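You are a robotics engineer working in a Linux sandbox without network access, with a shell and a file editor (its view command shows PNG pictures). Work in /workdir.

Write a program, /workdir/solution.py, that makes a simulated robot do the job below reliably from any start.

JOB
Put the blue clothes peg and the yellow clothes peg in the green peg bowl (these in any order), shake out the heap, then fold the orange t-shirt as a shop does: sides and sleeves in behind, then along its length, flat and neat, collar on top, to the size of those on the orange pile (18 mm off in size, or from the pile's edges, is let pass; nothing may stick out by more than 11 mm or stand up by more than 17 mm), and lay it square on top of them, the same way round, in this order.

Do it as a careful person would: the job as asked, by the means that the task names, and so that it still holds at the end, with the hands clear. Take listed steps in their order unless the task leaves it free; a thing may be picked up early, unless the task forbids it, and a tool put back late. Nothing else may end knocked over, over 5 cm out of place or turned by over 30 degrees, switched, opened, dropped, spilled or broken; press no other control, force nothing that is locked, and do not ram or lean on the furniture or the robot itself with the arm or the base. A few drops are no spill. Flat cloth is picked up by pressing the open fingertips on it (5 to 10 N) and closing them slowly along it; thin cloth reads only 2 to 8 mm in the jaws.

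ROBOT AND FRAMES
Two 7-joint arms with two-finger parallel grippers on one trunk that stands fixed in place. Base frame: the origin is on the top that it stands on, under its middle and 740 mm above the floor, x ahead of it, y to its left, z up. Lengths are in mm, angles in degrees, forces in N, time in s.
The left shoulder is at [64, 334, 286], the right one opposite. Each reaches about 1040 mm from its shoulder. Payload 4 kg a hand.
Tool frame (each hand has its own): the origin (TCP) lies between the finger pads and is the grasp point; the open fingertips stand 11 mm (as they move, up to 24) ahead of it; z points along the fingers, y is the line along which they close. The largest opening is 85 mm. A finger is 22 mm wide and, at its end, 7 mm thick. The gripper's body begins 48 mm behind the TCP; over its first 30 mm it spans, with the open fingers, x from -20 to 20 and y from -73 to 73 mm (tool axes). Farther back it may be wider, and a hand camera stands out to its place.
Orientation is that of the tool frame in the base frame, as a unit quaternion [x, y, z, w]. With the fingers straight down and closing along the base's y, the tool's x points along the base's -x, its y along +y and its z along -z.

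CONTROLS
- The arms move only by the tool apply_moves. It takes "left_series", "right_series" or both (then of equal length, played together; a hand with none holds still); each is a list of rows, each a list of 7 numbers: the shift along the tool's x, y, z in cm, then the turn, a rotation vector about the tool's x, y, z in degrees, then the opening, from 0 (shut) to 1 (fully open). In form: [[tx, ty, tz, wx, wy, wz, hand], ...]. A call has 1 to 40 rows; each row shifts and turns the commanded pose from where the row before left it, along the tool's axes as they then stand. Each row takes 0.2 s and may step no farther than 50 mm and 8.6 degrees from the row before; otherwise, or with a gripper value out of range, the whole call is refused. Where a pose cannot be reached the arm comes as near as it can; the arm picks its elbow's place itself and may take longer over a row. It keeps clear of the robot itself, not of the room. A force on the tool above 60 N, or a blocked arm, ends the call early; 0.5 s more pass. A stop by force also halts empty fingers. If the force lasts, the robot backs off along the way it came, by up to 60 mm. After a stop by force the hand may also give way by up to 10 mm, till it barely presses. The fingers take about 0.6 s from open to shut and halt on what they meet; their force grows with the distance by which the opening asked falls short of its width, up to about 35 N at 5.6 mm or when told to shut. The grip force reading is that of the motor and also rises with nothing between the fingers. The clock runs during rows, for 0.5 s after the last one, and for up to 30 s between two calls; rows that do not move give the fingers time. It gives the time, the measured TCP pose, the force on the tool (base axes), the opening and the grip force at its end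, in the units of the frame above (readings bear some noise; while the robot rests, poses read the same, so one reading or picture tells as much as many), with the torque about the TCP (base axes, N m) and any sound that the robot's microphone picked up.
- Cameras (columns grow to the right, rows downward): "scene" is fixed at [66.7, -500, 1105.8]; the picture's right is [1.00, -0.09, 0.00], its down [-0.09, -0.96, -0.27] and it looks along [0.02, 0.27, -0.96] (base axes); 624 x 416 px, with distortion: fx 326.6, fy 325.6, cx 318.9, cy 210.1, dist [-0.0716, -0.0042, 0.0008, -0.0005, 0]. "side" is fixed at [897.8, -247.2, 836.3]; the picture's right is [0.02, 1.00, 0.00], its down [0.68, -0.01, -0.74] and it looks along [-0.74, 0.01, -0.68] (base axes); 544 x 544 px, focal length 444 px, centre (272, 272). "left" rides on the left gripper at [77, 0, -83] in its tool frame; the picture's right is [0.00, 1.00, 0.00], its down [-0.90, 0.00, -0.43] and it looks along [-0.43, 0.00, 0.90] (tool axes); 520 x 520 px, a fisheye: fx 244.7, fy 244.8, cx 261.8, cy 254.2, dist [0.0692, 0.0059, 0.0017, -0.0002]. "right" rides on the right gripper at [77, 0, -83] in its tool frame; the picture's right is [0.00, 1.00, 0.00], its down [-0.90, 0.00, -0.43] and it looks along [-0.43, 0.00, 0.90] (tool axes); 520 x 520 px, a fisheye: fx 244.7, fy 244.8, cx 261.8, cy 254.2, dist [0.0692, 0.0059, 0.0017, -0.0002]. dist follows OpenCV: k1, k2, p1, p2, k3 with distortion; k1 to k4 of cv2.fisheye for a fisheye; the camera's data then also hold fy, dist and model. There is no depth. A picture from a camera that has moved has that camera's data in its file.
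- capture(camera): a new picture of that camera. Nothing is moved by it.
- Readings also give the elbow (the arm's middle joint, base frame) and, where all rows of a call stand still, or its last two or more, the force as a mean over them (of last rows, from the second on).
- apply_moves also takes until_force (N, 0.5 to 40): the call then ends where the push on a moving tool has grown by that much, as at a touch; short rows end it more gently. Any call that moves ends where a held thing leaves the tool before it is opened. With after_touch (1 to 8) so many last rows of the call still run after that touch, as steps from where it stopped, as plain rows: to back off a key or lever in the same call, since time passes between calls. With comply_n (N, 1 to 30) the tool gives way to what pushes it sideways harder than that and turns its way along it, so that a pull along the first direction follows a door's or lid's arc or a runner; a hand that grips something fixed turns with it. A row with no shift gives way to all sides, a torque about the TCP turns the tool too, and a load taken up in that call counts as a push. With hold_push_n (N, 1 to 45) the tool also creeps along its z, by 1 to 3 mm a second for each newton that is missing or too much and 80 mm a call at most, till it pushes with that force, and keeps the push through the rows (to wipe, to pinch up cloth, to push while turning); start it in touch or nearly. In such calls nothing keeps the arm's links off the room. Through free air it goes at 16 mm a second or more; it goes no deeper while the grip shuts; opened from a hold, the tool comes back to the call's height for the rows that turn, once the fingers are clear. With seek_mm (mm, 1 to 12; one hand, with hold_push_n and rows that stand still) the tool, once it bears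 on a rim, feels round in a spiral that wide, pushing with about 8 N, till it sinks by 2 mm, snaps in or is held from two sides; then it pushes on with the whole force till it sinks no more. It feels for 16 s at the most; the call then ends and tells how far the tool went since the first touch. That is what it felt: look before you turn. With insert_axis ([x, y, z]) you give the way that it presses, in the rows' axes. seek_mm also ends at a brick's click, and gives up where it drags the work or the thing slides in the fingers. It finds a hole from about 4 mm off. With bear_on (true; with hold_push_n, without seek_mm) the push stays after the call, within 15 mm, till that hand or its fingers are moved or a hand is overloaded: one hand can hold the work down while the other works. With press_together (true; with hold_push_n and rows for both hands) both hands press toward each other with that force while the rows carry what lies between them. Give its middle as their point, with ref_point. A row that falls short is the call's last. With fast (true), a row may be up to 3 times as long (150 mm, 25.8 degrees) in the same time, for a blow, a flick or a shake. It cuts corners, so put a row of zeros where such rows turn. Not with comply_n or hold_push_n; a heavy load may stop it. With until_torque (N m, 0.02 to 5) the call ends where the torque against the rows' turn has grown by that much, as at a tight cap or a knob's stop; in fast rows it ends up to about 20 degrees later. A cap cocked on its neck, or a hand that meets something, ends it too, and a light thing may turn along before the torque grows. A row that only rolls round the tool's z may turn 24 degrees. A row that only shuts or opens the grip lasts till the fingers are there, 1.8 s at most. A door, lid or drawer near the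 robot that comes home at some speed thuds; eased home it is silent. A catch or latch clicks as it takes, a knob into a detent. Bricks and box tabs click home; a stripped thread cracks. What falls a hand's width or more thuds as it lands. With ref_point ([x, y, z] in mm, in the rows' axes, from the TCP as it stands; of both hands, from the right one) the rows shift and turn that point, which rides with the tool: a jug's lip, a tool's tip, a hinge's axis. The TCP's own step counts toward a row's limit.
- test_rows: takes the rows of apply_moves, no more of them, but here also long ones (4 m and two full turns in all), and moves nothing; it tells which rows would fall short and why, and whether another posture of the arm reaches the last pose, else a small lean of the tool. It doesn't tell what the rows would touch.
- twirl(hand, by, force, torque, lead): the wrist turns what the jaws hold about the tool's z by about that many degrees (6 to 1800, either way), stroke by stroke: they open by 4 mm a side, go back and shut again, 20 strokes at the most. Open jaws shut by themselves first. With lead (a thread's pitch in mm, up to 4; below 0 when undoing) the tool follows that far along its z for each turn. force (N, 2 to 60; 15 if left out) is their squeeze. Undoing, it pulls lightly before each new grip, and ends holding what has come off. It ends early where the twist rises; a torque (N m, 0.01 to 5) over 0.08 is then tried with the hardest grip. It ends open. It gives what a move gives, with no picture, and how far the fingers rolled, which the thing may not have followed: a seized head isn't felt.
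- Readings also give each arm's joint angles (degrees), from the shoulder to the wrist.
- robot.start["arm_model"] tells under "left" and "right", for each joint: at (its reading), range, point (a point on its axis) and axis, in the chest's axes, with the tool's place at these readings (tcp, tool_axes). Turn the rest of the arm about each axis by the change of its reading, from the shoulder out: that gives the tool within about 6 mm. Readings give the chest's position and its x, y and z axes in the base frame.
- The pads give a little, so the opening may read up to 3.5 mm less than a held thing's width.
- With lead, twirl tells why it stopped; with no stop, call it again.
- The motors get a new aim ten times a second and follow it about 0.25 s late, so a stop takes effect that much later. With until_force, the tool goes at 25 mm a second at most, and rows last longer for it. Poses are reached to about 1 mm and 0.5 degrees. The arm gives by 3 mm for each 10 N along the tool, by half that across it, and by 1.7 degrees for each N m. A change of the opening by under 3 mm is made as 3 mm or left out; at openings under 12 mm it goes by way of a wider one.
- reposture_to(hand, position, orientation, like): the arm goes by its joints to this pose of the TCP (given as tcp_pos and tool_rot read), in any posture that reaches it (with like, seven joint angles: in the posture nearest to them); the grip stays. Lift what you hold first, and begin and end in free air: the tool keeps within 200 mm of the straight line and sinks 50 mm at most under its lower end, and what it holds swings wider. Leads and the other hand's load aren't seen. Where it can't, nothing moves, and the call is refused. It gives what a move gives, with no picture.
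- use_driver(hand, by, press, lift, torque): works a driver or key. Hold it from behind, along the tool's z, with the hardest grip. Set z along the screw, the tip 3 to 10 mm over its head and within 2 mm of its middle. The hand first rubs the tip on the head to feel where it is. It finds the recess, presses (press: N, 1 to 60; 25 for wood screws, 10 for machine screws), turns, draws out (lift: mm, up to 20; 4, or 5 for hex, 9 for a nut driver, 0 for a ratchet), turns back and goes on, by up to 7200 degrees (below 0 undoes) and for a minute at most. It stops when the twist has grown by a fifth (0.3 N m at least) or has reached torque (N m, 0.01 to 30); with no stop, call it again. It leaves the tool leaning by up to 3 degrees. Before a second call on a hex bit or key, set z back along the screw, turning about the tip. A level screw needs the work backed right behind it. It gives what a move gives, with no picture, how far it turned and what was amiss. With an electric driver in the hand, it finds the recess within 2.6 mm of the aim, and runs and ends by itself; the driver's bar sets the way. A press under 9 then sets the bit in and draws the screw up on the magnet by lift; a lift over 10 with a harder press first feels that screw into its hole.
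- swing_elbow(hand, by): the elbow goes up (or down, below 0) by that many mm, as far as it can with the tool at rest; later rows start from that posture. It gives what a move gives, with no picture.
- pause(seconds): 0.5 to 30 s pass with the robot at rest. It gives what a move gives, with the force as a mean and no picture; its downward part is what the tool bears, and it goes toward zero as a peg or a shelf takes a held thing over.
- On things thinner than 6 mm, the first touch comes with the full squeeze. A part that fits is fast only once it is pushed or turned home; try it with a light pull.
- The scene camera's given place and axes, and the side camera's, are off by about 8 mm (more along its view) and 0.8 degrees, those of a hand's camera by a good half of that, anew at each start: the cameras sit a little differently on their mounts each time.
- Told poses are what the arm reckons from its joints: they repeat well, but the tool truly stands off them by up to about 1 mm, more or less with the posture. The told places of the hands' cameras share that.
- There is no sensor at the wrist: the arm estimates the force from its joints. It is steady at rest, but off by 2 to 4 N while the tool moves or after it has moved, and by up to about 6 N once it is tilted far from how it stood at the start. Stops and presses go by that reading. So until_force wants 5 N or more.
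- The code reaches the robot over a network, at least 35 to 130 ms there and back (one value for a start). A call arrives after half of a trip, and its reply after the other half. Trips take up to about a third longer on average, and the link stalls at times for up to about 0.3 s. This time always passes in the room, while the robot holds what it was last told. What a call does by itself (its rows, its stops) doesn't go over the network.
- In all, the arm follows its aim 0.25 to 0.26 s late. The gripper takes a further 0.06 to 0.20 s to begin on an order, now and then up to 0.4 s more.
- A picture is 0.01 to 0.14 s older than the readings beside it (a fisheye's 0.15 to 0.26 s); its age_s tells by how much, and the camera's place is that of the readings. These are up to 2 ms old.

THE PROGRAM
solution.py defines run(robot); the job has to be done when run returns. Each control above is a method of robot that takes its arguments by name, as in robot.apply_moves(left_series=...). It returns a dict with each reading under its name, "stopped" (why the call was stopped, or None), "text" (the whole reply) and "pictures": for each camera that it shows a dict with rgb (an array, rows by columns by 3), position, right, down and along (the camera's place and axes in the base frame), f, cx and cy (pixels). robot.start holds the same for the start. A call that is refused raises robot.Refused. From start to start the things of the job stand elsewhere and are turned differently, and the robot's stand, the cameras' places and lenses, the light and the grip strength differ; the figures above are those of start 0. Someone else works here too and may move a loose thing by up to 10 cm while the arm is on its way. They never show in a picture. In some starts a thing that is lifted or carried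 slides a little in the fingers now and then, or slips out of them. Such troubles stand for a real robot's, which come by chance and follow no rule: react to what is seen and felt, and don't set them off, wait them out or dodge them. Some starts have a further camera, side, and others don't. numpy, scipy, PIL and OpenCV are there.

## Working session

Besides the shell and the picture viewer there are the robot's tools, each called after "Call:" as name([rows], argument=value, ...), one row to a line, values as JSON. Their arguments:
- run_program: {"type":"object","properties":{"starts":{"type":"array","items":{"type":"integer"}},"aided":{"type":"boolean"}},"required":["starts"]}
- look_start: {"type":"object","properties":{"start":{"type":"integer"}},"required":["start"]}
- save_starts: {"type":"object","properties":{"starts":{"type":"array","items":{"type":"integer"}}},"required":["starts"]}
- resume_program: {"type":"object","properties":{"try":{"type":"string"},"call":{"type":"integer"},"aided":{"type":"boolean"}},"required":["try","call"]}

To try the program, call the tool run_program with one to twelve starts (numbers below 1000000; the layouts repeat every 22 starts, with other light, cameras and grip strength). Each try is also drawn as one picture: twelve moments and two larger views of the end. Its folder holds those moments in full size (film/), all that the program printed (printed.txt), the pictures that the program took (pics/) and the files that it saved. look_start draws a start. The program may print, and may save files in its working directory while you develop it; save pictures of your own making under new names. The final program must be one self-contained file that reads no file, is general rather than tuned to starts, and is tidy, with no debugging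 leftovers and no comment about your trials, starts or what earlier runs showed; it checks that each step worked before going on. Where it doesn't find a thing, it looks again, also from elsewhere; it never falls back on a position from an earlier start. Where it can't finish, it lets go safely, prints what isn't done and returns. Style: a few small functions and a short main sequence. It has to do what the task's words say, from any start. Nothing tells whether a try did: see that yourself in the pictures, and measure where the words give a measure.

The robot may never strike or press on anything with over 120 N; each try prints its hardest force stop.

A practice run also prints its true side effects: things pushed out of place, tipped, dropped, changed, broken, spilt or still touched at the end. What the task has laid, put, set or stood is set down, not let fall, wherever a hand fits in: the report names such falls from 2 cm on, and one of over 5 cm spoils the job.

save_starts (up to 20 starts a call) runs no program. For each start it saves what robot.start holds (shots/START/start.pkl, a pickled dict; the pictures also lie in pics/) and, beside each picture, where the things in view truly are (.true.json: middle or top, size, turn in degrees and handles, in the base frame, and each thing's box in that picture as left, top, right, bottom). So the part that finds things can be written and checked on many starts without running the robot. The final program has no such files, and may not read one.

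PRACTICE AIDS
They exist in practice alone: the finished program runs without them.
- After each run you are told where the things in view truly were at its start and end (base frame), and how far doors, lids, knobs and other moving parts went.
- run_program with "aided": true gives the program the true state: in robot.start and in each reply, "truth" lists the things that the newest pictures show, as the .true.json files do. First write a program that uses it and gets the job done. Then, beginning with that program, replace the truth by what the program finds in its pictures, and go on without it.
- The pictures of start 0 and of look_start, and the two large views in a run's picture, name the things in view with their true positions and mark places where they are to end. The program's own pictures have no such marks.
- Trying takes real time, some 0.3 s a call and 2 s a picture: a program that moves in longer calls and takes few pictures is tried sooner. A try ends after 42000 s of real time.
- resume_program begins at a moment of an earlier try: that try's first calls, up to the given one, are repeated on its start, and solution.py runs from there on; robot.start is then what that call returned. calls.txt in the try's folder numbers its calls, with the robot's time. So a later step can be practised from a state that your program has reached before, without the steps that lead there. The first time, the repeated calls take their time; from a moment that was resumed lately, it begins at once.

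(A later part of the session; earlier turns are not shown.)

```bash
cd /workdir && cat src/f_cloth.py src/g_spread.py
```

```text
# ---------------------------------------------------------------- handling cloth

Bar = namedtuple("Bar", "middle height facing half lean splay opening rows", defaults=(0, 0, 0, 1))


def bar_end(bar, side, yaw):
    """The step for the hand at one end of the line between two pinches; the jaws close across that line."""
    across = toward(bar.facing + 90)
    rot = turn(across, bar.lean) @ turn(toward(bar.facing), -side * bar.splay) @ aim(bar.facing + 90 * side + yaw, -90)
    return touching(at(bar.middle, 0) + side * bar.half * across, bar.height, rot, bar.opening, bar.rows)


def bar_on(first, second, facing):
    """The bar between two points on the table, facing as nearly this way as it can."""
    turned = (heading(second - first) - facing) % 180 - 90
    return Bar((at(first, 0) + at(second, 0)) / 2, 0, facing + turned, np.linalg.norm(second - first) / 2)


def descent(bar, opening=40):
    return [bar._replace(height=bar.height + above, opening=opening, rows=rows) for above, rows in ((170, 1), (70, 1), (9, 2), (0, 2))]


def begin_bars(rig, routes, twists=(0,)):
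    """Begins one of these routes with both hands; where they must, the jaws stand askew by one of the twists."""
    def begin(twist):
        yaws = dict.fromkeys([0, 180, twist, 180 + twist, -twist, 180 - twist])
        return rig.both([{hand: [[bar_end(bar, swap * SIDE[hand], yaw) for bar in bars] for yaw in yaws] for hand in HANDS}
                         for bars in routes for swap in (1, -1)])

    return first_in_reach(begin, twists)


def part(ways, first, last=None):
    return {hand: way[first:last] for hand, way in ways.items()}


def check_hold(rig, hands):
    if not all(rig.holds(hand) for hand in hands):
        raise Setback("the shirt is not in the jaws")


def pinch(rig, ways):
    """Presses the open fingertips on the cloth and closes them; returns the rest of the ways."""
    rig.go(part(ways, 0, 1))
    free = {hand: rig.force(hand)[2] for hand in ways}
    rig.go(part(ways, 1, 2))
    for _ in range(3):
        room = {hand: rig.pos(hand)[2] - way[2].pos[2] - 11 * abs(way[2].rot[2, 0]) for hand, way in ways.items()}
        sink = {hand: min(room[hand] - 0.5, 5, (7 - rig.force(hand)[2] + free[hand]) * 0.6) for hand in ways}
        if max(np.abs(list(sink.values()))) < 2:
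            break
        rig.go({hand: [Step(rig.pos(hand) - sink[hand] * UP)] for hand in ways})
    rig.go({hand: [Step(rig.pos(hand) + 2 * UP, opening=0), Step(rows=2)] for hand in ways})
    check_hold(rig, ways)
    return part(ways, 3)


def carry(rig, ways, pace=48.0):
    rig.mind_elbows(ways)
    rig.go(ways, pace)
    check_hold(rig, ways)


def shake(rig, hands, swing, times):
    rests = {hand: rig.here(hand) for hand in hands}
    rig.move({hand: [rig.chain[hand].eased(rest._replace(pos=rest.pos + swing)), Step(), rest, Step()] * times + [Step(rows=2)]
              for hand, rest in rests.items()}, pace=145)


def stretch(rig, most):
    """Draws the hands apart until the cloth between them is taut; returns half their distance."""
    line = unit(rig.tip("left") - rig.tip("right"))
    slack = max(most - np.linalg.norm(rig.tip("left") - rig.tip("right")), 0) / 2
    rig.move({hand: [Step(rig.pos(hand) + SIDE[hand] * slack * line)] for hand in HANDS}, pace=5, until_force=5)
    return np.linalg.norm(rig.tip("left") - rig.tip("right")) / 2


def widened(ways, by):
    """Two hands' ways, each so much farther from the other."""
    return {hand: [own._replace(pos=own.pos + by * unit(at(own.pos - other.pos, 0))) for own, other in zip(way, ways[OTHER[hand]])]
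            for hand, way in ways.items()}


def letting_go(bar, drift):
    return [bar._replace(middle=bar.middle + drift, height=bar.height + 5, opening=36, rows=3),
            bar._replace(middle=bar.middle + 2 * drift, height=bar.height + 50, opening=50, rows=2),
            bar._replace(middle=bar.middle + 2 * drift, height=bar.height + 180, opening=50)]


# ---------------------------------------------------------------- shaking out

SHIRT = vec(482, 346)
PATIENCE = 4200.0


class Bench(namedtuple("Bench", "free hem axis close far")):
    """Where the shirt is worked: the free cells, the place and heading for its hem, and the range of x for flings."""

    def point(self, short):
        return self.hem - short * toward(self.axis)


def extremity(mask, direction):
    """A place to pinch just inside the point that lies farthest this way."""
    cells = GRID[mask]
    return at(cells[np.linalg.norm(cells - cells[np.argmax(cells @ toward(direction)[:2])], axis=1) < 30].mean(0), 0)


def hem_heading(mask):
    """The heading toward the hem, if that shows as a straight edge with square corners."""
    cells, fills = GRID[mask], {}
    for direction in range(0, 360, 3):
        along, across = (cells @ turn(UP, direction)[:2, :2]).T
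        end = across[along > along.max() - 110]
        if np.ptp(end) < 1.1 * SHIRT[1] and np.ptp(along) > 220:
            fills[direction] = len(end) * CELL ** 2 / 110 / max(np.ptp(end), SHIRT[1])
    if max(fills.values(), default=0) > 0.87:
        return max(fills, key=fills.get)


def outline(mask, axis, least=0):
    """The box along the straight sides of the shirt, from the hem to the collar; the outer side may hang out of sight."""
    frame = Box(vec(0, 0, 0), axis, None)
    along, across = frame.local(GRID[mask]).T
    marks = along.min() + np.linspace(0.1, 0.53, 20) * np.ptp(along)
    sides = np.array([np.percentile(across[np.abs(along - mark) < 5], [0, 100]) for mark in marks])
    sides[:, 1] = np.maximum(sides[:, 1], sides[:, 0] + least)
    slope, offset = np.polyfit(marks, sides.mean(1), 1)
    frame = Box(frame.point(0, offset), axis + np.degrees(slope), None)
    along, across = frame.local(GRID[mask]).T
    hem, collar = np.percentile(along[np.abs(across) < 80], [0.1, 99.9])
    return Box(frame.point((hem + collar) / 2, 0), frame.axis, vec(collar - hem, np.median(np.diff(sides))))


def lies_flat(mask, shirt, free, leeway):
    """Whether the body shows in its full size, with both shoulders, as far as it lies on the table."""
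    along, across = np.moveaxis(shirt.local(GRID), 2, 0)
    body = shirt.holds(GRID, -12) & (along + 0.45 * np.abs(across) < shirt.size[0] / 2 - 8) & (along < shirt.size[0] / 2 - 25)
    return (np.abs(shirt.size - SHIRT) < (leeway, 20)).all() and area(body & grown(free, -10) & ~mask) < 300


def in_place(shirt, bench):
    """Whether the shirt lies along the bench, with the lines of its folds on the table."""
    middle = shirt._replace(size=vec(400, 246)).holds(GRID)
    return abs(wrapped(shirt.axis + 180 - bench.axis)) < 12 and abs(shirt.local(bench.point(220))[1]) < 40 and bench.free[middle].all()


def laying(run, height):
    """Distances from the end, heights and leans of a back swing that lands the low end first, and of the draw after it."""
    return [(run, height, 25), (run + 145, height, 38), (run + 145, height, 38), (run + 145, height - 75, 38),
            (run + 95, height - 175, 35), (45, 45, 5), (0, 12, 0)]


def lay_down(rig, ways):
    carry(rig, part(ways, 0, -5), 149)
    carry(rig, part(ways, -5, -3))
    rig.go(part(ways, -3))


def drawing_out(bench, yaw, run):
    """The way on which one hand lays the hanging shirt out along the table, well ahead of the shoulders."""
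    line = bench._replace(hem=vec(max(bench.hem[0], 280), bench.hem[1], 0))
    end, rot = line.point(30), aim(yaw, -90)
    way = [touching(line.point(30 + short), z, turn(toward(line.axis + 90), 1.3 * lean) @ rot) for short, z, lean in laying(run, 630)]
    return way + [touching(end, 18, rot, 36, 3), touching(end, 65, rot, 50, 2), touching(end, 200, rot, 50)]


def trail(rig, bench, point, facing):
    """Lifts the shirt by one pinch, shakes it and draws it out."""
    def begin(run):
        return rig.one([[bar_end(bar, 1, half_turn) for bar in bars] + drawing_out(bench, yaw, run)
                        for yaw in (0, -60, 60) for half_turn in (0, 180)])

    bars = descent(Bar(point, point[2], facing, 0), 45) + [Bar(point, point[2] + 200, facing, 0)]
    hand, way = first_in_reach(begin, (480, 370, 250))
    ways = pinch(rig, {hand: way})
    carry(rig, part(ways, 0, 2), 70)
    shake(rig, [hand], 90 * UP, 2)
    lay_down(rig, part(ways, 2))


def fling(rig, grip, routes, widest):
    """Lifts the shirt by two pinches to the start of a route, draws it taut, shakes it and lays it behind the hands."""
    def whole(route):
        rise = [Bar(*[a + share * (b - a) for a, b in zip(grip, route[0])])._replace(height=height * route[0].height)
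                for share, height in ((0, 0.25), (0.25, 0.6), (0.5, 0.8), (0.75, 0.95))]
        return descent(grip) + rise + route + letting_go(route[-1], 0)

    ways = pinch(rig, begin_bars(rig, [whole(route) for route in routes], (0, 50)))
    carry(rig, part(ways, 0, 5), 70)
    ways = widened(part(ways, 4), stretch(rig, widest) - grip.half - 8)
    rig.go(part(ways, 0, 1))
    shake(rig, HANDS, 70 * unit(routes[0][-1].middle - routes[0][0].middle) + 40 * UP, 2)
    lay_down(rig, part(ways, 1))


def by_a_corner(rig, bench, mask, variety=0):
    """Takes the corner that points to the nearer arm, or one so many degrees farther round."""
    middle = at(GRID[mask].mean(0), 0)
    foot = rig.chain["left" if middle[1] > 200 else "right"].foot
    handy = mask & grown(bench.free, -30) & near(foot, 760) & ~near(foot, 115) & ~near(vec(0, 0), 190)
    if not handy.any():
        raise Setback("the shirt is out of reach")
    direction = heading(foot - middle) + variety
    trail(rig, bench, extremity(handy, direction), direction - 90)


def by_the_end(rig, bench, mask):
    trail(rig, bench, extremity(mask, bench.axis + 180), bench.axis - 90)


def fling_inward(rig, bench, first, second, drop):
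    """Lays the shirt toward the robot, so that what hung lowest, this far below the hands, lies farthest out."""
    grip, run = bar_on(first, second, 0), min(bench.far - bench.close, 320)
    stages = (0, drop + 70, -17, 1), (0, drop, -17, 2), (run, max(18, drop - run - 10), 0, 1), (run, 18, 0, 1)
    routes = [[Bar(vec(bench.far - drawn, -330, 0), z, spin, grip.half, -lean if spin else lean, rows=rows) for drawn, z, lean, rows in stages]
              for spin in (0, 180 * np.sign(grip.facing))]
    fling(rig, grip, routes, 640)


def by_both_ends(rig, bench, mask):
    fling_inward(rig, bench, extremity(mask, bench.axis + 180), extremity(mask, bench.axis), 330)


def by_the_sleeves(rig, bench, mask):
    tip = extremity(mask, 0)
    other = max((extremity(mask, direction) for direction in (100, -100)), key=lambda p: np.linalg.norm(p - tip))
    fling_inward(rig, bench, tip, other, 400)


def by_the_shoulders(rig, bench, mask):
    collar = hem_heading(mask) + 180
    fling_inward(rig, bench, extremity(mask, collar + 50), extremity(mask, collar - 50), 430)


def by_the_hem(rig, bench, mask, turn_over=False):
    """Swings the collar out behind the hands and draws the hem to its place."""
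    hem = bench.axis + wrapped(hem_heading(mask) - bench.axis)
    along = GRID @ toward(hem)[:2]
    grip = bar_on(*[extremity(mask & (along > along[mask].max() - 110), hem + side) for side in (40, -40)], hem)
    routes = [[Bar(bench.point(short), z, bench.axis + spin, grip.half, -lean if spin else lean) for short, z, lean in laying(250, 515)]
              for spin in ((180, -180) if turn_over else (0, 180, -180))]
    fling(rig, grip, routes, 420)


def next_hold(bench, mask, flat, done):
    """How to take the shirt up next, given its shape and the holds so far (None after one that failed)."""
    recent = [hold for hold in done if hold][-5:]
    if hem_heading(mask) is not None:
        if recent[-1:] != [by_the_hem] or flat and done[-1] and recent.count(by_the_hem) < 4:
            return by_the_hem
        if not flat and recent.count(by_the_shoulders) < 2:
            return by_the_shoulders
    if done[-1:] in ([by_a_corner], [by_the_end]):
        return by_both_ends if np.ptp(GRID[mask] @ toward(bench.axis)[:2]) > 495 or done[-2:] == [by_the_end] * 2 else by_the_end
    return by_the_sleeves if done[-1:] == [by_both_ends] else by_a_corner


def see_shirt(eyes, bench):
    views = eyes.look({"left": bench.point(150), "right": bench.point(520)}) + [eyes.snap("scene")]
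    return eyes.find("shirt", lambda seen: find_shirt(seen, bench.free), views)


def retrieve(rig, bench):
    """After a setback, lays out on the table what still hangs from a hand."""
    for _ in range(4):
        bearers = [hand for hand in HANDS if rig.holds(hand) and rig.tip(hand)[2] > 60][-1:]
        open_hands(rig, [hand for hand in HANDS if hand not in bearers])
        if not bearers:
            return
        with suppress(Setback):
            hand, way = rig.one([drawing_out(bench, yaw, run) for run in (480, 250) for yaw in (0, -90, 90, 180)], bearers)
            lay_down(rig, {hand: way})
    raise Setback("the shirt cannot be laid out")


def shake_out(rig, eyes, bench):
    """Works the shirt until it lies flat, print up, in its place; returns its outline."""
    done = []
    while True:
        mask, mark = see_shirt(eyes, bench)
        hem = hem_heading(mask)
        shirt = None if hem is None else outline(mask, hem - 180, SHIRT[1])
        flat = shirt is not None and lies_flat(mask, shirt, bench.free, 19 + done.count(by_the_hem))
        if flat and area(mark) > 800 and in_place(shirt, bench):
            return shirt
        if rig.state["clock"] > PATIENCE:
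            raise Setback("the shirt does not come to lie flat")
        hold = next_hold(bench, mask, flat, done)
        manner = {by_a_corner: [150 * done.count(hold)], by_the_hem: [flat and area(mark) <= 800]}.get(hold, [])
        done.append(hold)
        try:
            hold(rig, bench, mask, *manner)
        except Setback as setback:
            print("Taking the shirt anew:", setback)
            done.append(None)
            retrieve(rig, bench)
```

```bash
cd /workdir && cat src/h_fold.py src/i_main.py; cat mx.sh; cat dev/all.py
```

```text
# ---------------------------------------------------------------- folding

ROLL = 13.0


def tuck(rig, shirt, offset):
    """Lifts the shirt along a line so far from its middle, and lets the side beyond it fall in behind."""
    out = toward(shirt.axis + 90 * np.sign(offset))
    grip = bar_on(shirt.point(28 - shirt.size[0] / 2, offset), shirt.point(shirt.size[0] / 2 - 42, offset), heading(out))
    held = grip._replace(half=grip.half + 4)
    down = held._replace(middle=held.middle + 12 * out, height=7, rows=2)
    route = [held._replace(middle=held.middle - 165 * out, height=175), held._replace(height=25), down]
    ways = pinch(rig, begin_bars(rig, [descent(grip) + route + letting_go(down, 8 * out)], (0, 20, 35)))
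    carry(rig, part(ways, 0, 3), 40)
    rig.go(part(ways, 3))


def see_folded(eyes, bench, axis, width, slack):
    """The outline of the shirt, which should be about this wide and have nothing beyond its left side."""
    mask, mark = see_shirt(eyes, bench)
    shirt = outline(mask, axis)
    beyond = mask & (shirt.local(GRID)[..., 1] > shirt.size[1] / 2 + 9)
    if abs(shirt.size[1] - width) > slack or abs(shirt.size[0] - SHIRT[0]) > 20 or area(beyond) > 150 or area(mark) < 800:
        raise Setback("a side has not folded in neatly")
    return shirt, mask, mark


def fold_sides(rig, eyes, bench, shirt, width):
    """Folds both sides and sleeves in behind; returns the outline of the strip."""
    tuck(rig, shirt, (width - ROLL) / 2)
    shirt = see_folded(eyes, bench, shirt.axis, (width + SHIRT[1]) / 2, 22)[0]
    tuck(rig, shirt, shirt.size[1] / 2 - width + ROLL)
    strip, mask, mark = see_folded(eyes, bench, shirt.axis, width, 9)
    if area(mask & ~strip.holds(GRID, 9)) > 150 or abs(strip.local(GRID[mark].mean(0))[1]) > 12:
        raise Setback("the sides have not folded in evenly")
    return strip


def pinch_layers(rig, ways):
    """Pinches folded cloth; a hand that has caught only the upper layers tries once more."""
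    rest = pinch(rig, ways)
    thin = {hand: way for hand, way in ways.items() if rig.opening(hand) < 5}
    if thin:
        rig.go({hand: [Step(opening=way[0].opening, rows=3)] for hand, way in thin.items()})
        pinch(rig, thin)
    return rest


def lay_on_pile(rig, strip, pile):
    """Lifts the strip across its middle, so that it hangs folded, tips it over the pile's edge and draws it on."""
    grip = Bar(strip.point(strip.size[0] / 2 - pile.size[0] - 11, 0), 0, strip.axis + 180, 54, 0, 14)
    facing = grip.facing + wrapped(pile.axis + 1 - grip.facing)
    held = grip._replace(half=55, splay=27)
    route = [grip._replace(height=90), held._replace(middle=grip.middle + vec(40, -20, 0), height=260),
             held._replace(middle=grip.middle + vec(90, -30, 0), height=290, facing=(grip.facing + facing) / 2),
             held._replace(middle=grip.middle + vec(70, 0, 0), height=310, facing=facing, lean=20)]
    arc = (-150, 250), (-140, 200), (-65, 190), (10, 150), (55, 95), (74, 36)
    route += [held._replace(middle=pile.point(along, 2), height=pile.middle[2] + height, facing=facing, lean=30) for along, height in arc]
    route.append(Bar(pile.point(102, 2), pile.middle[2] + 22, facing, grip.half + 3, 25, 13))
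    ways = pinch_layers(rig, begin_bars(rig, [descent(grip, 50) + route + letting_go(route[-1], 8 * toward(facing))]))
    carry(rig, part(ways, 0, 4))
    carry(rig, part(ways, 4, -3), 44)
    rig.go(part(ways, -3))


def pat(rig, point, floor):
    """Presses a bump down with both fingertips."""
    hand, way = rig.one([[touching(point, z, aim(yaw, -90), 24) for z in (200, point[2] + 8, floor, 200)] for yaw in (0, 90, -90)])
    rig.go({hand: way[:1]})
    rig.move({hand: way[1:2]}, pace=5, until_force=8)
    rig.go({hand: way[2:]})


def nudge(rig, pile, along, side):
    """Pushes cloth that overhangs a side of the pile back in, with the flanks of both fingertips."""
    places = [(pile.point(along, side * (pile.size[1] / 2 + out)), pile.middle[2] + z)
              for out, z in ((50, 160), (50, 30), (30, 11), (-5, 11), (25, 14), (50, 160))]
    hand, way = rig.one([[touching(place, z, aim(pile.axis + quarter, -90), 45, 4) for place, z in places] for quarter in (90, -90)])
    rig.go({hand: way})


def see_stack(eyes, pile, model):
    """The outline of the laid shirt, its cells, and points on its surface; its print has to lie as the model did."""
    views = eyes.look_at(pile.middle)
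    stack = find_pile(views, near(pile.middle, 250))
    if stack is None or stack.middle[2] < pile.middle[2] + 10 or abs(wrapped(stack.axis - pile.axis)) > 7:
        raise Setback("the shirt does not lie square on the pile")
    mark = print_on(views, stack)
    if area(mark) < 0.8 * area(model) or np.abs(core(mark) - core(model)).max() > 16:
        raise Setback("the front of the shirt lies askew or in a pleat")
    mask = blobs(cloth(views, pile.middle[2] + 14) & near(pile.middle, 250), 0)[0]
    surface = relief(views, stack._replace(middle=at(stack.middle, pile.middle[2]), size=stack.size - 30))
    return stack, GRID[grown(grown(mask, -3), 3)], surface


def neaten(rig, eyes, pile, model):
    """Nudges the laid shirt in where it overhangs, pats it flat where it stands up, and makes sure that it is neat."""
    nudges, pats = 3, 4
    while True:
        stack, cells, surface = see_stack(eyes, pile, model)
        places = pile.local(cells)
        along, across = places[np.abs(places[:, 1]).argmax()]
        rise = np.ptp(np.percentile(surface[:, 2], [50, 99])) if len(surface) else 0
        if nudges and abs(across) > pile.size[1] / 2 + 11:
            nudge(rig, pile, np.clip(along, -65, 65), np.sign(across))
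            nudges -= 1
        elif pats and rise > 8:
            pat(rig, surface[surface[:, 2].argmax()], pile.middle[2] + 8)
            pats -= 1
        else:
            break
    size = pile.size + vec(12, 5)
    off = np.abs([places.max(0) - size / 2, places.min(0) + size / 2, np.ptp(places, axis=0) - size])
    if off.max() > 18 or not stack.holds(cells, vec(17, 12)).all() or rise > 16:
        raise Setback("the shirt does not lie neatly on the pile")


def clear_pile(rig, eyes, bench, pile):
    """Takes the shirt off the pile, if it lies there."""
    points = relief(eyes.look_at(pile.middle), pile._replace(size=pile.size - 60))
    raised = points[points[:, 2] > pile.middle[2] + 16]
    if len(raised) > 60:
        corner = raised[np.argmax(raised @ toward(pile.axis - 120))]
        trail(rig, bench, at(corner, pile.middle[2] + 6), pile.axis)


# ---------------------------------------------------------------- the job

def make_room(rig, eyes, pile, rims):
    """Finds a place to spread the shirt, beside the board or where that stood; returns it and the pile as it then stands."""
    far = min(GRID[eyes.top & (np.abs(GRID[..., 1] - rig.chain["right"].foot[1]) < 5)][:, 0].max() - 60, 670)
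    hem, axis, close = at(pile.point(135, -296), 0), pile.axis + 20, 420
    if np.linalg.norm(hem - rig.chain["left"].foot) > 700:
        pile = slide_board(rig, eyes, pile, Box(np.maximum(pile.middle, (340, 312, 0)), 0, pile.size), rims)
        hem, axis, close = vec(np.clip(far - 115, 259, 345), pile.middle[1] - 160, 0), 90, 170
    return Bench(eyes.top & ~pile.holds(GRID, 15), hem, axis, close, far), pile


def stack_shirt(rig, eyes, bench, pile):
    """Shakes the shirt out, folds it and lays it on the pile; begins anew where the result is not neat."""
    while True:
        shirt = shake_out(rig, eyes, bench)
        try:
            strip = fold_sides(rig, eyes, bench, shirt, pile.size[1] - 3)
            views = eyes.look_at(pile.middle)
            pile = eyes.find("pile", lambda seen: find_pile(seen, near(pile.middle, 300)), views)
            lay_on_pile(rig, strip, pile)
            return neaten(rig, eyes, pile, print_on(views, pile))
        except Setback as setback:
            if rig.state["clock"] > 0.7 * PATIENCE:
                raise
            print("Folding anew:", setback)
            retrieve(rig, bench)
            clear_pile(rig, eyes, bench, pile)


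def run(robot):
    rig = Rig(robot)
    undone = ["the pegs are not in the bowl", "the shirt is not folded neatly on the pile"]
    try:
        eyes = Eyes(rig)
        home = eyes.find("pile", lambda views: find_pile(views, eyes.top), eyes.latest)
        rims = board_rims(eyes, home)
        stow_pegs(rig, eyes)
        undone.pop(0)
        bench, pile = make_room(rig, eyes, home, rims)
        try:
            stack_shirt(rig, eyes, bench, pile)
            undone = ["the board is not back in its place"]
        finally:
            retrieve(rig, bench)
            slide_board(rig, eyes, pile, home, rims)
    except (Setback, robot.Refused) as trouble:
        let_go(rig)
        print(f"Not done: {' and '.join(undone)} ({trouble}).")
#!/bin/bash
# mx.sh eN [run whose calibration to embed]
cd /workdir; (cat src/*.py dev/spy.py dev/util.py; [ -n "$2" ] && echo "MOUNTS=$(cat runs/$2/mounts.json)" && echo "TABLE=$(cat runs/$2/table.json)" && echo "BENCH=$(cat runs/$2/bench.json)"; cat dev/$1.py) > solution.py; python3 -m py_compile solution.py; date

def print(*a,**k):
    import builtins
    if 'file' in k: return builtins.print(*a,**k)
    builtins.print(*a); log('SETBACK',*a)
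for _n in ('pat','clear_pile','push_board','take_peg','neaten','nudge'): named(_n)
_relief=relief
NEND=[0]
def relief(views,box):
    p=_relief(views,box); log('RELIEF',len(p),I(np.percentile(p[:,2],[1,10,50,90,99,100])) if len(p) else '', I(p[p[:,2].argmax()]) if len(p) else '')
    NEND[0]+=1
    try: metrics(); close_two(views,f'end{NEND[0]}')
    except Exception: log(traceback.format_exc())
    return p
_ss=see_stack
def see_stack(eyes,pile,model):
    s,c,p=_ss(eyes,pile,model); P=pile.local(c); size=pile.size+vec(12,5)
    log('STACK off',I([P.max(0)-size/2,P.min(0)+size/2,np.ptp(P,axis=0)-size]),'out',I((np.abs(s.local(c))-s.size/2).max(0))); return s,c,p
_mr=make_room
def make_room(rig,eyes,pile,rims):
    keep(eyes); b,p=_mr(rig,eyes,pile,rims); log('BENCH',I(b.hem),b.axis,b.far,'pile',B(p)); json.dump([b.hem.tolist(),b.axis,b.far,p.middle.tolist(),p.axis,p.size.tolist(),pile.middle.tolist()],open('bench.json','w')); return b,p
_run=run
@guarded
def run(robot):
    spy=Spy(robot); SPY.append(spy); _run(spy); tell(spy)

def close_two(V,name):
    T=SPY[0].things; p=T['folded orange t-shirt']; b=Box(at(p['centre'],0),p['yaw']-90,vec(244,215)); t=T['orange t-shirt']
    a,c=np.meshgrid(np.arange(150,-150,-.8),np.arange(140,-140,-.8),indexing='ij'); P=b.point(a[...,None],c[...,None])+76*UP
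    L,R=[cv2.remap(v.rgb,*v.pixels(P),cv2.INTER_CUBIC) for v in V[:2]]; R=R*L[100:250,165:185].mean((0,1))/R[100:250,165:185].mean((0,1))
    im=np.where((c>0)[...,None],L,R); im=np.ascontiguousarray((im+1.2*(im-cv2.GaussianBlur(im,(0,0),8))).clip(0,255).astype(np.uint8)[...,::-1])
    px=lambda a,c:(int((140-c)/.8),int((150-a)/.8))
    cv2.rectangle(im,px(122,107.5),px(-122,-107.5),(0,255,0),1)
    for q in t['corners']: cv2.circle(im,px(*b.local(vec(*q))),3,(255,0,0),-1)
    for q,l in zip(t['own_corners']+[t['neck']],'hHSsN'): u,w=px(*b.local(vec(*q))); cv2.putText(im,l,(u-5,w+5),0,.5,(0,0,0),2)
    cv2.putText(im,f"top {t['top_z']}",(5,370),0,.55,(0,0,0),2); cv2.imwrite(name+'.png',im)
PATIENCE=1900
```

```bash
cd /workdir && ls runs | tail -15 && ls runs/083_start147 | head -30 && sed -n 1,70p runs/083_start147/log.txt | cut -c1-220 && sed -n 25,60p runs/083_start147/calls.txt | cut -c1-200
```

```text
082_start103
082_start124
082_start125
082_start80
082_start81
083_start146
083_start147
083_start168
083_start169
083_start40
083_start42
083_start45
083_start46
083_start51
083_start52
bench.json
calls.txt
caps.jsonl
end1.png
end2.png
end3.png
end4.png
end5.png
film
film.png
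log.txt
m01.npz
m02.npz
m03.npz
m04.npz
m05.npz
m06.npz
m07.npz
mounts.json
pics
printed.txt
solution.py
table.json
texts.txt
v01.png
v02.png
v03.png
v04.png
v05.png
v06.png
      T [[633,-306,2],[611,-382,2],[494,-336,1],[681,-357,3]] neck [497,-427,2] open 0.18 top 131.0 C[[702,-313],[484,-326],[484,-440],[655,-437]]
   > find_table [179, -70, 0] ax45.3 [835, 1283]
   plan left room 0.99 way [] of 2 cpu 0.01
   plan right room 1.00 way [] of 2 cpu 0.01
1 [8|5] repos   R[317,-427,400] o85.2 F[2,1,-2] q[-33,0,-10,90,-2,97,2]
2 [9|6] apply   R[316,-427,400] o85.2 F[2,0,-2] q[-33,0,-10,90,-2,97,2]
3 [13|9] apply   L[308,229,400] o85.2 F[2,0,0] q[-5,-5,-24,94,-2,93,3]
4 [14|9] pause  
5 [14|10] captu left 
6 [14|11] captu right 
7 [14|11] captu scene 
   plan left room 0.96 way [] of 2 cpu 0.01
   plan right room 1.00 way [] of 2 cpu 0.01
8 [16|12] apply   R[296,-269,400] o85.2 F[3,1,-1] q[-11,0,-31,91,5,102,-5]
9 [18|13] apply   L[284,77,400] o85.2 F[1,1,0] q[8,-4,-37,94,-3,80,4]
10 [19|14] pause  
11 [19|14] captu left 
12 [19|15] captu right 
13 [19|15] captu scene 
   > find_table [196, -54, 0] ax45.9 [812, 1284]
   > find_pile [314, 99, 44] ax46.4 [232, 208]
   > find_bowl [115, 171, 45] ax0.0 [112, 112]
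   > find_bowl [115, 171, 45] ax0.0 [112, 112]
   > find_peg [201, 256, 20] ax124.2 [66, 19]
STEP take_peg
   plan right room 1.00 way [] of 1 cpu 0.01
   plan left room 0.42 way [] of 2 cpu 0.03
   plan left room 1.00 way [] of 1 cpu 0.01
   plan right room -0.03 way [] of 2 cpu 0.03
14 [32|32] repos   L[230,215,173] o85.2 F[1,-1,1] q[6,1,-25,134,-2,48,-154]
15 [33|33] apply   L[231,214,174] o36.0 F[1,0,1] q[6,1,-25,134,-2,48,-154]
16 [34|34] pause  
17 [34|34] captu left 
   > find_peg [199, 254, 20] ax123.6 [68, 18]
18 [36|36] apply   L[203,247,53] o35.5 F[-1,0,1] q[40,30,0,139,11,32,-174]
19 [38|37] apply  stopped in row 9 (left hand): the force on the tool changed by as much as was asked; the c L[204,247,37] o35.5 F[-1,0,2] q[49,33,11,140,0,27,-162]
20 [40|39] apply   L[203,246,40] o10.3 F[-1,0,0] q[50,33,13,140,-1,28,-160]
21 [42|40] apply   L[203,246,181] o10.3 F[0,1,0] q[59,8,21,130,4,62,-164]
SETBACK Taking the peg anew: the blue peg is not in the jaws
22 [44|41] apply   L[203,246,230] o49.9 F[1,1,0] q[60,2,20,125,5,74,-166]
23 [45|42] apply   R[298,-265,399] o50.4 F[3,2,-1] q[-6,6,-35,88,11,107,-15]
   plan left room 0.99 way [] of 2 cpu 0.01
   plan right room 0.99 way [] of 2 cpu 0.01
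24 [54|47] repos   L[309,229,400] o49.9 F[0,1,-1] q[19,-5,-2,94,0,93,0]
25 [55|47] apply   L[309,229,400] o49.9 F[0,1,-1] q[19,-5,-2,94,0,93,0]
26 [59|49] repos   R[451,-476,401] o49.9 F[1,2,0] q[2,20,41,69,-17,101,16]
27 [60|50] apply   R[452,-476,401] o49.9 F[2,1,0] q[2,20,41,69,-17,101,16]
28 [61|51] pause  
29 [61|51] captu left 
30 [61|52] captu right 
31 [61|52] captu scene 
   plan left room 0.96 way [] of 2 cpu 0.01
   plan right room 1.00 way [] of 2 cpu 0.01
32 [63|53] apply   R[463,-225,401] o49.9 F[2,1,-1] q[34,17,24,70,-2,97,2]
33 [65|54] apply   L[284,78,401] o49.9 F[2,0,1] q[31,-4,-16,94,-2,80,2]
34 [66|55] pause  
35 [66|56] captu left 
36 [66|56] captu right 
37 [66|57] captu scene 
   > find_bowl [116, 172, 45] ax0.0 [113, 113]
   > find_peg [170, 217, 20] ax117.2 [68, 22]
STEP take_peg
   plan right room 0.83 way [] of 1 cpu 0.01
   plan left room 0.44 way [] of 2 cpu 0.02
   plan left room 1.00 way [] of 1 cpu 0.01
   plan right room -0.30 way [] of 2 cpu 0.02
38 [70|59] apply   L[154,256,172] o36.5 F[0,0,0] q[27,4,-11,137,0,60,25]
39 [71|60] pause  
40 [71|61] captu left 
   > find_peg [170, 217, 20] ax118.1 [68, 18]
25 55.0 s apply_moves
26 59.0 s reposture_to
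27 59.8 s apply_moves
28 60.8 s pause
29 60.8 s capture
30 61.0 s capture
31 61.0 s capture
32 63.0 s apply_moves
33 65.1 s apply_moves
34 66.2 s pause
35 66.2 s capture
36 66.3 s capture
37 66.4 s capture
38 69.9 s apply_moves
39 70.9 s pause
40 71.0 s capture
41 72.5 s apply_moves
42 73.9 s apply_moves
43 76.8 s apply_moves
44 78.4 s apply_moves
45 80.0 s apply_moves
46 81.3 s apply_moves
47 83.8 s apply_moves
48 86.3 s apply_moves
49 87.4 s pause
50 87.4 s capture
51 87.5 s capture
52 87.6 s capture
53 90.2 s apply_moves
54 92.3 s apply_moves
55 93.3 s pause
56 93.4 s capture
57 93.5 s capture
58 93.6 s capture
59 103.6 s reposture_to
60 104.9 s apply_moves
```

```bash
cd /workdir && cat dev/spy.py dev/util.py; ls dev; cat t46.py | head -40
```

```text
MODEL={'left': {'at': [46.03, 36.11, 3.66, 42.81, -2.17, 101.08, 136.5], 'range': [[-175.0, 175.0], [-126.0, 126.0], [-175.0, 175.0], [2.0, 145.0], [-175.0, 175.0], [-117.0, 117.0], [-175.0, 175.0]], 'point': [[60.0, 330.0, -128.3], [63.9, 333.7, 0.0], [154.5, 248.9, 170.0], [236.3, 155.0, 339.7], [380.3, 9.6, 379.7], [455.6, -62.0, 400.2], [455.6, -62.2, 232.7]], 'axis': [[0.0, 0.0, -1.0], [0.7197, 0.6943, 0.0], [0.4092, -0.4241, 0.8079], [0.6824, 0.7301, 0.0376], [0.7118, -0.6753, 0.193], [0.6882, 0.7255, 0.0004], [0.0009, -0.0003, -1.0]], 'slides': [False, False, False, False, False, False, False], 'tcp': [455.8, -62.2, 90.7], 'tool_axes': [[-1.0, -0.0002, -0.0009], [-0.0002, 1.0, -0.0003], [0.0009, -0.0003, -1.0]]}, 'right': {'at': [-4.93, 27.28, 40.69, 75.53, -17.42, 83.31, -135.69], 'range': [[-175.0, 175.0], [-126.0, 126.0], [-175.0, 175.0], [2.0, 145.0], [-175.0, 175.0], [-117.0, 117.0], [-175.0, 175.0]], 'point': [[60.0, -330.0, -128.3], [59.5, -335.4, 0.0], [155.0, -350.0, 187.0], [255.2, -353.8, 372.1], [407.3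, -494.1, 346.4], [482.6, -567.6, 334.2], [482.8, -567.9, 166.8]], 'axis': [[0.0, 0.0, 1.0], [0.0859, 0.9963, 0.0], [-0.4566, 0.0394, -0.8888], [0.6425, 0.7057, -0.2988], [-0.71, 0.6948, 0.1144], [0.6993, 0.7148, -0.0014], [-0.0006, 0.0025, 1.0]], 'slides': [False, False, False, False, False, False, False], 'tcp': [482.9, -568.2, 24.7], 'tool_axes': [[-1.0, 0.0011, -0.0006], [0.0011, 1.0, -0.0025], [0.0006, -0.0025, -1.0]]}}
import time, json, traceback
def log(*a):
    with open("log.txt","a") as f: print(*a,file=f)
def I(v): return np.round(np.asarray(v,float)).astype(int).tolist()
class Spy:
    def __init__(s,robot):
        s.r=robot; s.start=dict(robot.start); s.start.setdefault('arm_model',MODEL); s.Refused=robot.Refused; s.t0=time.time(); s.n=0; s.last=s.start; s.things={}; s.note(s.start)
    def note(s,r,quiet=False):
        for t in r.get('truth') or []:
            if t['name']=='folded orange t-shirt' and t['centre'][2]<30: continue
            s.things[t['name']]=t
            if t['name']=='orange t-shirt':
                line=f"      T {I(t['own_corners'])} neck {I(t['neck'])} open {t['lies_open']} top {t['top_z']} C{I(np.array(t['corners'])[:,:2])}".replace(', ',',')
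                if line!=s.__dict__.get("line") and not quiet: log(line)
                s.line=line
    def __getattr__(s,name):
        def call(**kw):
            s.n+=1
            try: r=getattr(s.r,name)(**kw)
            except s.Refused as e: log(s.n,name,'REFUSED',e); raise
            if name=='test_rows': return r
            r={**{k:v for k,v in s.last.items() if k not in('truth','arm_model')},**r}; s.last=r
            hs=[h for h in HANDS if h+'_series' in kw or kw.get('hand')==h]
            log(f"{s.n} [{r['clock']:.0f}|{time.time()-s.t0:.0f}] {name[:5]} {kw.get('camera','')}",(r['stopped'] or '')[:90],*[f"{h[0].upper()}{I(r[h+'_tcp_pos'])} o{r[h+'_opening']} F{I(r[h+'_contact_force'])} q{I(r[h+'_joint angles'])}".replace(', ',',') for h in hs])
            s.note(r,name=="capture")
            with open('texts.txt','a') as f: print(s.n,name,[l for l in r.get('text','').split('\n') if not l.startswith(('left_','right_','chest','clock'))],file=f)
            if name=='capture':
                with open('caps.jsonl','a') as f: print(json.dumps({'n':s.n,'camera':kw['camera'],**{k:v for k,v in r.items() if k not in('pictures','text')}},default=lambda o:np.asarray(o).tolist()),file=f)
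            return r
        return call
_plan=Rig.plan
def plan_logged(self,hand,ways,*a,**k):
    t=time.process_time(); p=_plan(self,hand,ways,*a,**k)
    log('   plan',hand,'room %.2f'%p.room,'way',[i for i,w in enumerate(ways) if w is p.way],'of',len(ways),'cpu %.2f'%(time.process_time()-t)); return p
Rig.plan=plan_logged
SPY=[]
def begin(robot):
    spy=Spy(robot); rig=Rig(spy); SPY.append(spy)
    for h in HANDS:
        if rig.opening(h)<16: rig.asked[h]=0.
    return rig,spy

def B(b): return None if b is None else f"{I(b.middle)} ax{b.axis:.1f} {I(b.size)}"
def logged(name,fmt=B):
    f=globals()[name]
    def g(*a,**k):
        r=f(*a,**k); log('   >',name,fmt(r)); return r
    globals()[name]=g
for _n in ('find_table','find_pile','find_bowl','find_peg'): logged(_n)
def tell(spy):
    for k,t in spy.things.items():
        if 'yaw' in t: log('   TRUE',k,I(t['centre']),t['yaw'],t['tilt'])
def guarded(f):
    def run(robot):
        try: f(robot)
        except Exception: log(traceback.format_exc())
    return run
def keep(eyes):
    json.dump({k:v.tolist() for k,v in eyes.mounts.items()},open('mounts.json','w'))
    json.dump([eyes.table.middle.tolist(),eyes.table.axis,eyes.table.size.tolist()],open('table.json','w'))
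NSHOT=[0]
def shot(views,mask=None,pts=(),text='',lines=()):
    acc=0;w=0
    for v in views:
        c,s=v.top(4); k=s[...,None]*(1 if v.camera in HANDS else 1e-3); acc=acc+(np.exp(c)-4)*k; w=w+k
    im=np.ascontiguousarray(np.clip(acc/(w+1e-9),0,255).astype(np.uint8)[::-1,::-1,::-1])
    px=lambda p:(int(round(GRID.shape[1]-1-(p[1]-GRID[0,0,1])/CELL)),int(round(GRID.shape[0]-1-(p[0]-GRID[0,0,0])/CELL)))
    if mask is not None: im[(mask&~ndimage.binary_erosion(mask))[::-1,::-1]]=(255,255,0)
    for P in lines: cv2.polylines(im,[np.array([px(p) for p in P])],True,(0,255,0),1,cv2.LINE_AA)
    for p in pts: cv2.circle(im,px(p),5,(255,0,0),2)
    t=SPY[0].things.get('orange t-shirt')
    if t:
        for p,l in zip(t['own_corners']+[t['neck']],'hHSsN'): u,v=px(p); cv2.putText(im,l,(u-5,v+5),0,.5,(0,0,0),2)
        text+=f" open {t['lies_open']} top {t['top_z']:.0f}"
    k=10 if SPY[0].things["folded orange t-shirt"]["yaw"]>115 else 110; im=im[k:k+370,150:830].copy(); NSHOT[0]+=1
    cv2.putText(im,f"{SPY[0].n}: {text}",(3,362),0,.6,(0,0,0),4);cv2.putText(im,f"{SPY[0].n}: {text}",(3,362),0,.6,(255,255,255),1)
    cv2.imwrite(f'v{NSHOT[0]:02d}.png',im)
    if mask is not None: np.savez_compressed(f'm{NSHOT[0]:02d}.npz',mask=mask,truth=json.dumps(t),n=SPY[0].n,text=text)
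def pegs(rig,eyes):
    for c,o in (('blue',-13),('yellow',13)):
        for k in range(4):
            try:
                if stow_peg(rig,eyes,c,o): break
            except Setback as e:
                log('SETBACK',e); eyes.latest=eyes.look_round()
def old_eyes(rig):
    e=Eyes.__new__(Eyes); e.rig=rig; e.mounts={k:np.array(v) for k,v in MOUNTS.items()}
    e.table=Box(np.array(TABLE[0]),TABLE[1],np.array(TABLE[2])); e.top=e.table.holds(GRID,10); keep(e); return e
def corners(b): return [b.point(i*b.size[0]/2,j*b.size[1]/2) for i,j in((1,1),(1,-1),(-1,-1),(-1,1))]
def profile(rig,eyes,p,hand='right',az=90,dist=300,z=170):
    rig.one([[Step(at(at(p,0)-dist*toward(az),z),aim(az,-48,180),85)],[Step(at(at(p,0)-dist*toward(az),z-70),aim(az,-25,0),85)]][1:],[hand]); rig.wait(.5); eyes.snap(hand)
_fs=find_shirt
def find_shirt(V,free):
    r=_fs(V,free)
    if r is not None:
        m,w=r; h=hem_heading(m); s=outline(m,-90 if h is None else h-180,0 if h is None else 346)
        log('SHIRT',h,B(s),'print',area(w),I(s.local(GRID[w].mean(0))) if w.any() else ''); shot(V,m,[],f'{LAST[0]} hem {h} {I(s.size)}',[corners(s)])
    return r
LAST=['']
def named(name):
    f=globals()[name]
    def g(*a,**k):
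        log('STEP',name); LAST[0]=name[-7:]; return f(*a,**k)
    globals()[name]=g
for _n in ('by_a_corner','by_the_end','by_both_ends','by_the_sleeves','by_the_hem','by_the_shoulders','tuck','lay_on_pile'): named(_n)
def side(rig):
    try: rig.robot.capture(camera='side')
    except Exception: pass
def close_shot(views,p,height,name,lines=()):
    g=np.stack(np.meshgrid(np.arange(170,-170,-.7)+p[0],np.arange(170,-170,-.7)+p[1],indexing='ij'),-1); ims=[]
    for v in views:
        if v.camera not in HANDS: continue
        c,r=v.pixels(np.dstack([g,np.full(g.shape[:2],height)])); im=np.ascontiguousarray(cv2.remap(v.rgb,c,r,cv2.INTER_CUBIC).clip(0,255).astype(np.uint8)[...,::-1])
        px=lambda q:(int((170+p[1]-q[1])/.7),int((170+p[0]-q[0])/.7))
        for P in lines: cv2.polylines(im,[np.array([px(q) for q in P])],True,(0,255,0),1,cv2.LINE_AA)
        t=SPY[0].things.get('orange t-shirt')
        if t:
            for q in t['corners']: cv2.circle(im,px(q),3,(255,0,0),-1)
            for q,l in zip(t['own_corners']+[t['neck']],'hHSsN'): u,w=px(q); cv2.putText(im,l,(u-5,w+5),0,.5,(0,0,0),2)
            cv2.putText(im,f"top {t['top_z']}",(5,478),0,.6,(255,255,255),2)
        ims.append(im)
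    cv2.imwrite(name+'.png',np.hstack(ims))
def true_pile(spy):
    t=spy.things.get('folded orange t-shirt')
    return [corners(Box(vec(*t['centre']),t['yaw']-90,vec(244,215)))] if t else []
def stepwise(rig,ways,cuts,pace):
    for a,b in zip(cuts,cuts[1:]):
        carry(rig,part(ways,a,b),pace); side(rig)
def resumed(robot):
    rig,spy=begin(robot); eyes=old_eyes(rig); b=BENCH
    pile=Box(vec(*b[3]),b[4],vec(*b[5]))
    return rig,spy,eyes,pile,Bench(eyes.top&~pile.holds(GRID,15),vec(*b[0]),b[1],b[2])
def metrics(tag=''):
    T=SPY[0].things; t=T['orange t-shirt']; p=T['folded orange t-shirt']; b=Box(vec(*p['centre']),p['yaw']-90,None)
    c=b.local(np.array(t['corners'])); c=c[np.argsort(c[:,0])]; lo=c[:2][np.argsort(c[:2,1])]; hi=c[2:][np.argsort(c[2:,1])]
    log('METRIC',tag,'fold',I(hi),'w',I(np.ptp(hi[:,1])),'loose',I(lo),'w',I(np.ptp(lo[:,1])),'hem',I(b.local(np.array(t['own_corners'][:2]))),'neck',I(b.local(np.array(t['neck']))),'top',t['top_z'])
all.py
cur.py
e1.py
e10.py
e11.py
e12.py
e13.py
e14.py
e15.py
e16.py
e17.py
e18.py
e19.py
e2.py
e20.py
e21.py
e22.py
e23.py
e3.py
e4.py
e5.py
e6.py
e7.py
e8.py
e9.py
kin.py
lab.py
lay.py
lib0.py
model.py
spy.py
twice.py
util.py
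from off import *
import sys,re
for d in sys.argv[1:]:
    run=d.split('/')[1]; L=open(d+'/log.txt').read()
    if not glob.glob(d+'/pics/*.png'): continue
    caps=[json.loads(l)['n'] for l in open(d+'/caps.jsonl')]; F=sorted(glob.glob(d+'/pics/*.png')); k=len(F)-len(caps); b=json.load(open(d+'/bench.json')); model=None
    for m in list(re.finditer(r'(\d+) \S+ captu scene \n   > find_pile.*\n(\S+ \S+)',L)):
        if not (m[2].startswith('STEP lay') or model is not None): continue
        i=caps.index(int(m[1]))+k; V=views(run,None,slice(i-2,i+1)); p=find_pile(V,near(vec(*b[3]),300))
        if p is None: print(run,'none'); model=None; continue
        w=print_on(V,p)
        if m[2].startswith('STEP lay'): pile,model=p,w; continue
        print(run,m[2][:7],'area %.2f'%(area(w)/area(model)),'core',I(pile.local(core(w))-pile.local(core(model))),'mean',I(pile.local(GRID[w].mean(0))-pile.local(GRID[model].mean(0))),'axis %.1f'%(p.axis-pile.axis),'model at',I(pile.local(core(model)))); model=None
```

```bash
cd /workdir && sed -n 70,125p runs/083_start147/log.txt | grep -v plan | cut -c1-200; grep -h -B1 -A0 "stopped in row" runs/083_start4*/log.txt | grep stopped | cut -c100-170 | head -20; ls runs/083_start147/pics | head -14
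```

```text
   > find_peg [170, 217, 20] ax118.1 [68, 18]
41 [72|62] apply   L[174,211,54] o37.2 F[1,0,3] q[48,30,-6,139,11,32,-2]
42 [74|63] apply  stopped in row 4 (left hand): the force on the tool changed by as much as was asked; the c L[174,210,49] o36.7 F[1,0,4] q[48,31,-6,139,12,31,-2]
43 [77|66] apply   L[174,210,53] o10.1 F[-1,0,6] q[48,30,-6,139,11,32,-3]
44 [78|67] apply   L[174,211,192] o10.1 F[0,1,-1] q[43,6,-10,128,5,65,6]
SETBACK Taking the peg anew: the blue peg is not in the jaws
45 [80|68] apply   L[173,211,230] o50.9 F[1,1,0] q[42,2,-10,124,4,73,7]
46 [81|69] apply   R[463,-225,401] o49.9 F[2,1,-1] q[34,17,24,70,-2,97,2]
47 [84|70] apply   L[309,228,399] o50.4 F[1,0,1] q[27,-5,4,94,0,93,0]
48 [86|72] apply   R[452,-475,402] o50.4 F[1,2,-2] q[-1,19,36,69,-16,101,15]
49 [87|72] pause  
50 [87|73] captu left 
51 [87|73] captu right 
52 [87|74] captu scene 
53 [90|75] apply   R[463,-228,402] o49.9 F[3,2,-2] q[33,17,23,70,-1,97,2]
54 [92|77] apply   L[284,78,401] o50.9 F[0,2,1] q[38,-4,-9,94,-1,80,2]
55 [93|77] pause  
56 [93|78] captu left 
57 [93|79] captu right 
58 [93|79] captu scene 
   > find_bowl [127, 188, 45] ax0.0 [111, 111]
   > find_peg [177, 219, 20] ax113.9 [67, 24]
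STEP take_peg
59 [104|85] repos   L[199,173,173] o50.4 F[0,0,0] q[31,1,-13,135,-4,47,-155]
60 [105|86] apply   L[199,174,173] o36.5 F[0,0,0] q[31,1,-13,135,-4,47,-155]
61 [106|87] pause  
62 [106|87] captu left 
   > find_peg [177, 218, 20] ax116.6 [71, 19]
63 [108|89] apply   L[180,212,53] o36.5 F[0,1,2] q[54,29,4,139,4,31,-171]
64 [109|90] apply  stopped in row 5 (left hand): the force on the tool changed by as much as was asked; the c L[180,211,47] o36.7 F[0,1,0] q[58,30,9,140,-1,29,-165]
65 [117|99] apply   L[182,212,52] o17.5 F[0,1,5] q[59,29,10,140,0,30,-166]
66 [118|100] apply   L[181,212,191] o10.3 F[0,1,0] q[68,5,18,130,3,64,-168]
SETBACK Taking the peg anew: the blue peg is not in the jaws
67 [120|101] apply   L[181,212,230] o49.7 F[0,1,-1] q[68,1,17,125,4,72,-169]
68 [122|102] apply   R[463,-226,402] o49.9 F[4,1,-2] q[33,17,23,70,-1,97,2]
69 [131|108] repos   L[308,229,400] o49.7 F[0,0,-1] q[23,-5,1,94,0,93,0]
70 [132|109] apply   L[308,229,400] o49.7 F[1,0,-1] q[23,-5,1,94,0,92,0]
71 [134|110] apply   R[451,-476,401] o50.4 F[1,2,-2] q[-2,19,35,69,-15,101,15]
72 [135|110] pause  
73 [135|111] captu left 
74 [135|111] captu right 
75 [135|112] captu scene 
76 [138|113] apply   R[463,-226,402] o49.9 F[2,2,-2] q[32,17,22,70,-1,97,2]
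77 [140|115] apply   L[285,78,400] o49.7 F[1,1,1] q[28,-4,-18,94,-2,80,3]
sked; the R[409,47,34] o37.0 F[-2,-2,3] q[39,47,-13,91,14,43,20]
sked; the R[277,45,48] o15.8 F[-1,-1,0] q[48,39,-17,108,18,36,13]
sked; the R[469,50,35] o34.6 F[-1,-2,1] q[33,52,-18,81,19,50,47]
sked; the R[302,44,52] o15.8 F[0,0,2] q[46,40,-17,105,18,37,17]
s asked; the L[491,-53,417] o5.9 F[-1,-2,2] q[39,31,-21,49,24,92,37] R[
 asked; the  L[491,-52,490] o3.6 F[0,-3,2] q[38,26,-25,47,30,92,35] R[4
s asked; the  L[167,-90,535] o2.6 F[4,0,1] q[65,2,-5,68,-8,87,-71] R[51
 asked; the c L[411,210,86] o24.1 F[-1,-1,5] q[23,28,6,119,-5,33,-13]
 asked; the c L[324,310,87] o24.4 F[-3,1,4] q[12,19,10,137,-9,24,6]
sked; the R[361,-38,35] o36.5 F[-1,0,2] q[37,39,-11,111,13,32,20]
sked; the R[229,-34,47] o15.9 F[-1,-1,3] q[49,32,-15,125,20,24,10]
sked; the R[422,-36,35] o35.6 F[-2,-1,3] q[30,43,-14,102,16,37,48]
sked; the R[255,-32,52] o15.9 F[-2,0,2] q[45,33,-15,122,19,27,15]
s asked; the L[445,-53,419] o7.3 F[-1,-2,1] q[37,27,-28,56,27,92,30] R[
 asked; the  L[441,-74,491] o4.9 F[0,-1,0] q[40,27,-32,44,32,98,30] R[4
 asked; the c L[157,-92,536] o2.7 F[3,-1,0] q[71,2,-1,68,-7,86,-73] R[5
sked; the R[303,107,35] o36.0 F[-3,0,0] q[49,47,-19,94,21,43,8]
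sked; the R[170,91,48] o16.0 F[-1,-1,1] q[61,40,-21,107,22,37,-6]
sked; the R[363,118,35] o34.8 F[-2,-2,2] q[43,51,-23,85,24,48,36]
sked; the R[196,92,52] o16.0 F[-1,-1,0] q[59,40,-20,105,21,38,-1]
000_left.json
000_left.png
000_right.json
000_right.png
000_scene.json
000_scene.png
000_side.json
000_side.png
007_left.json
007_left.png
008_right.json
008_right.png
009_scene.json
009_scene.png
```

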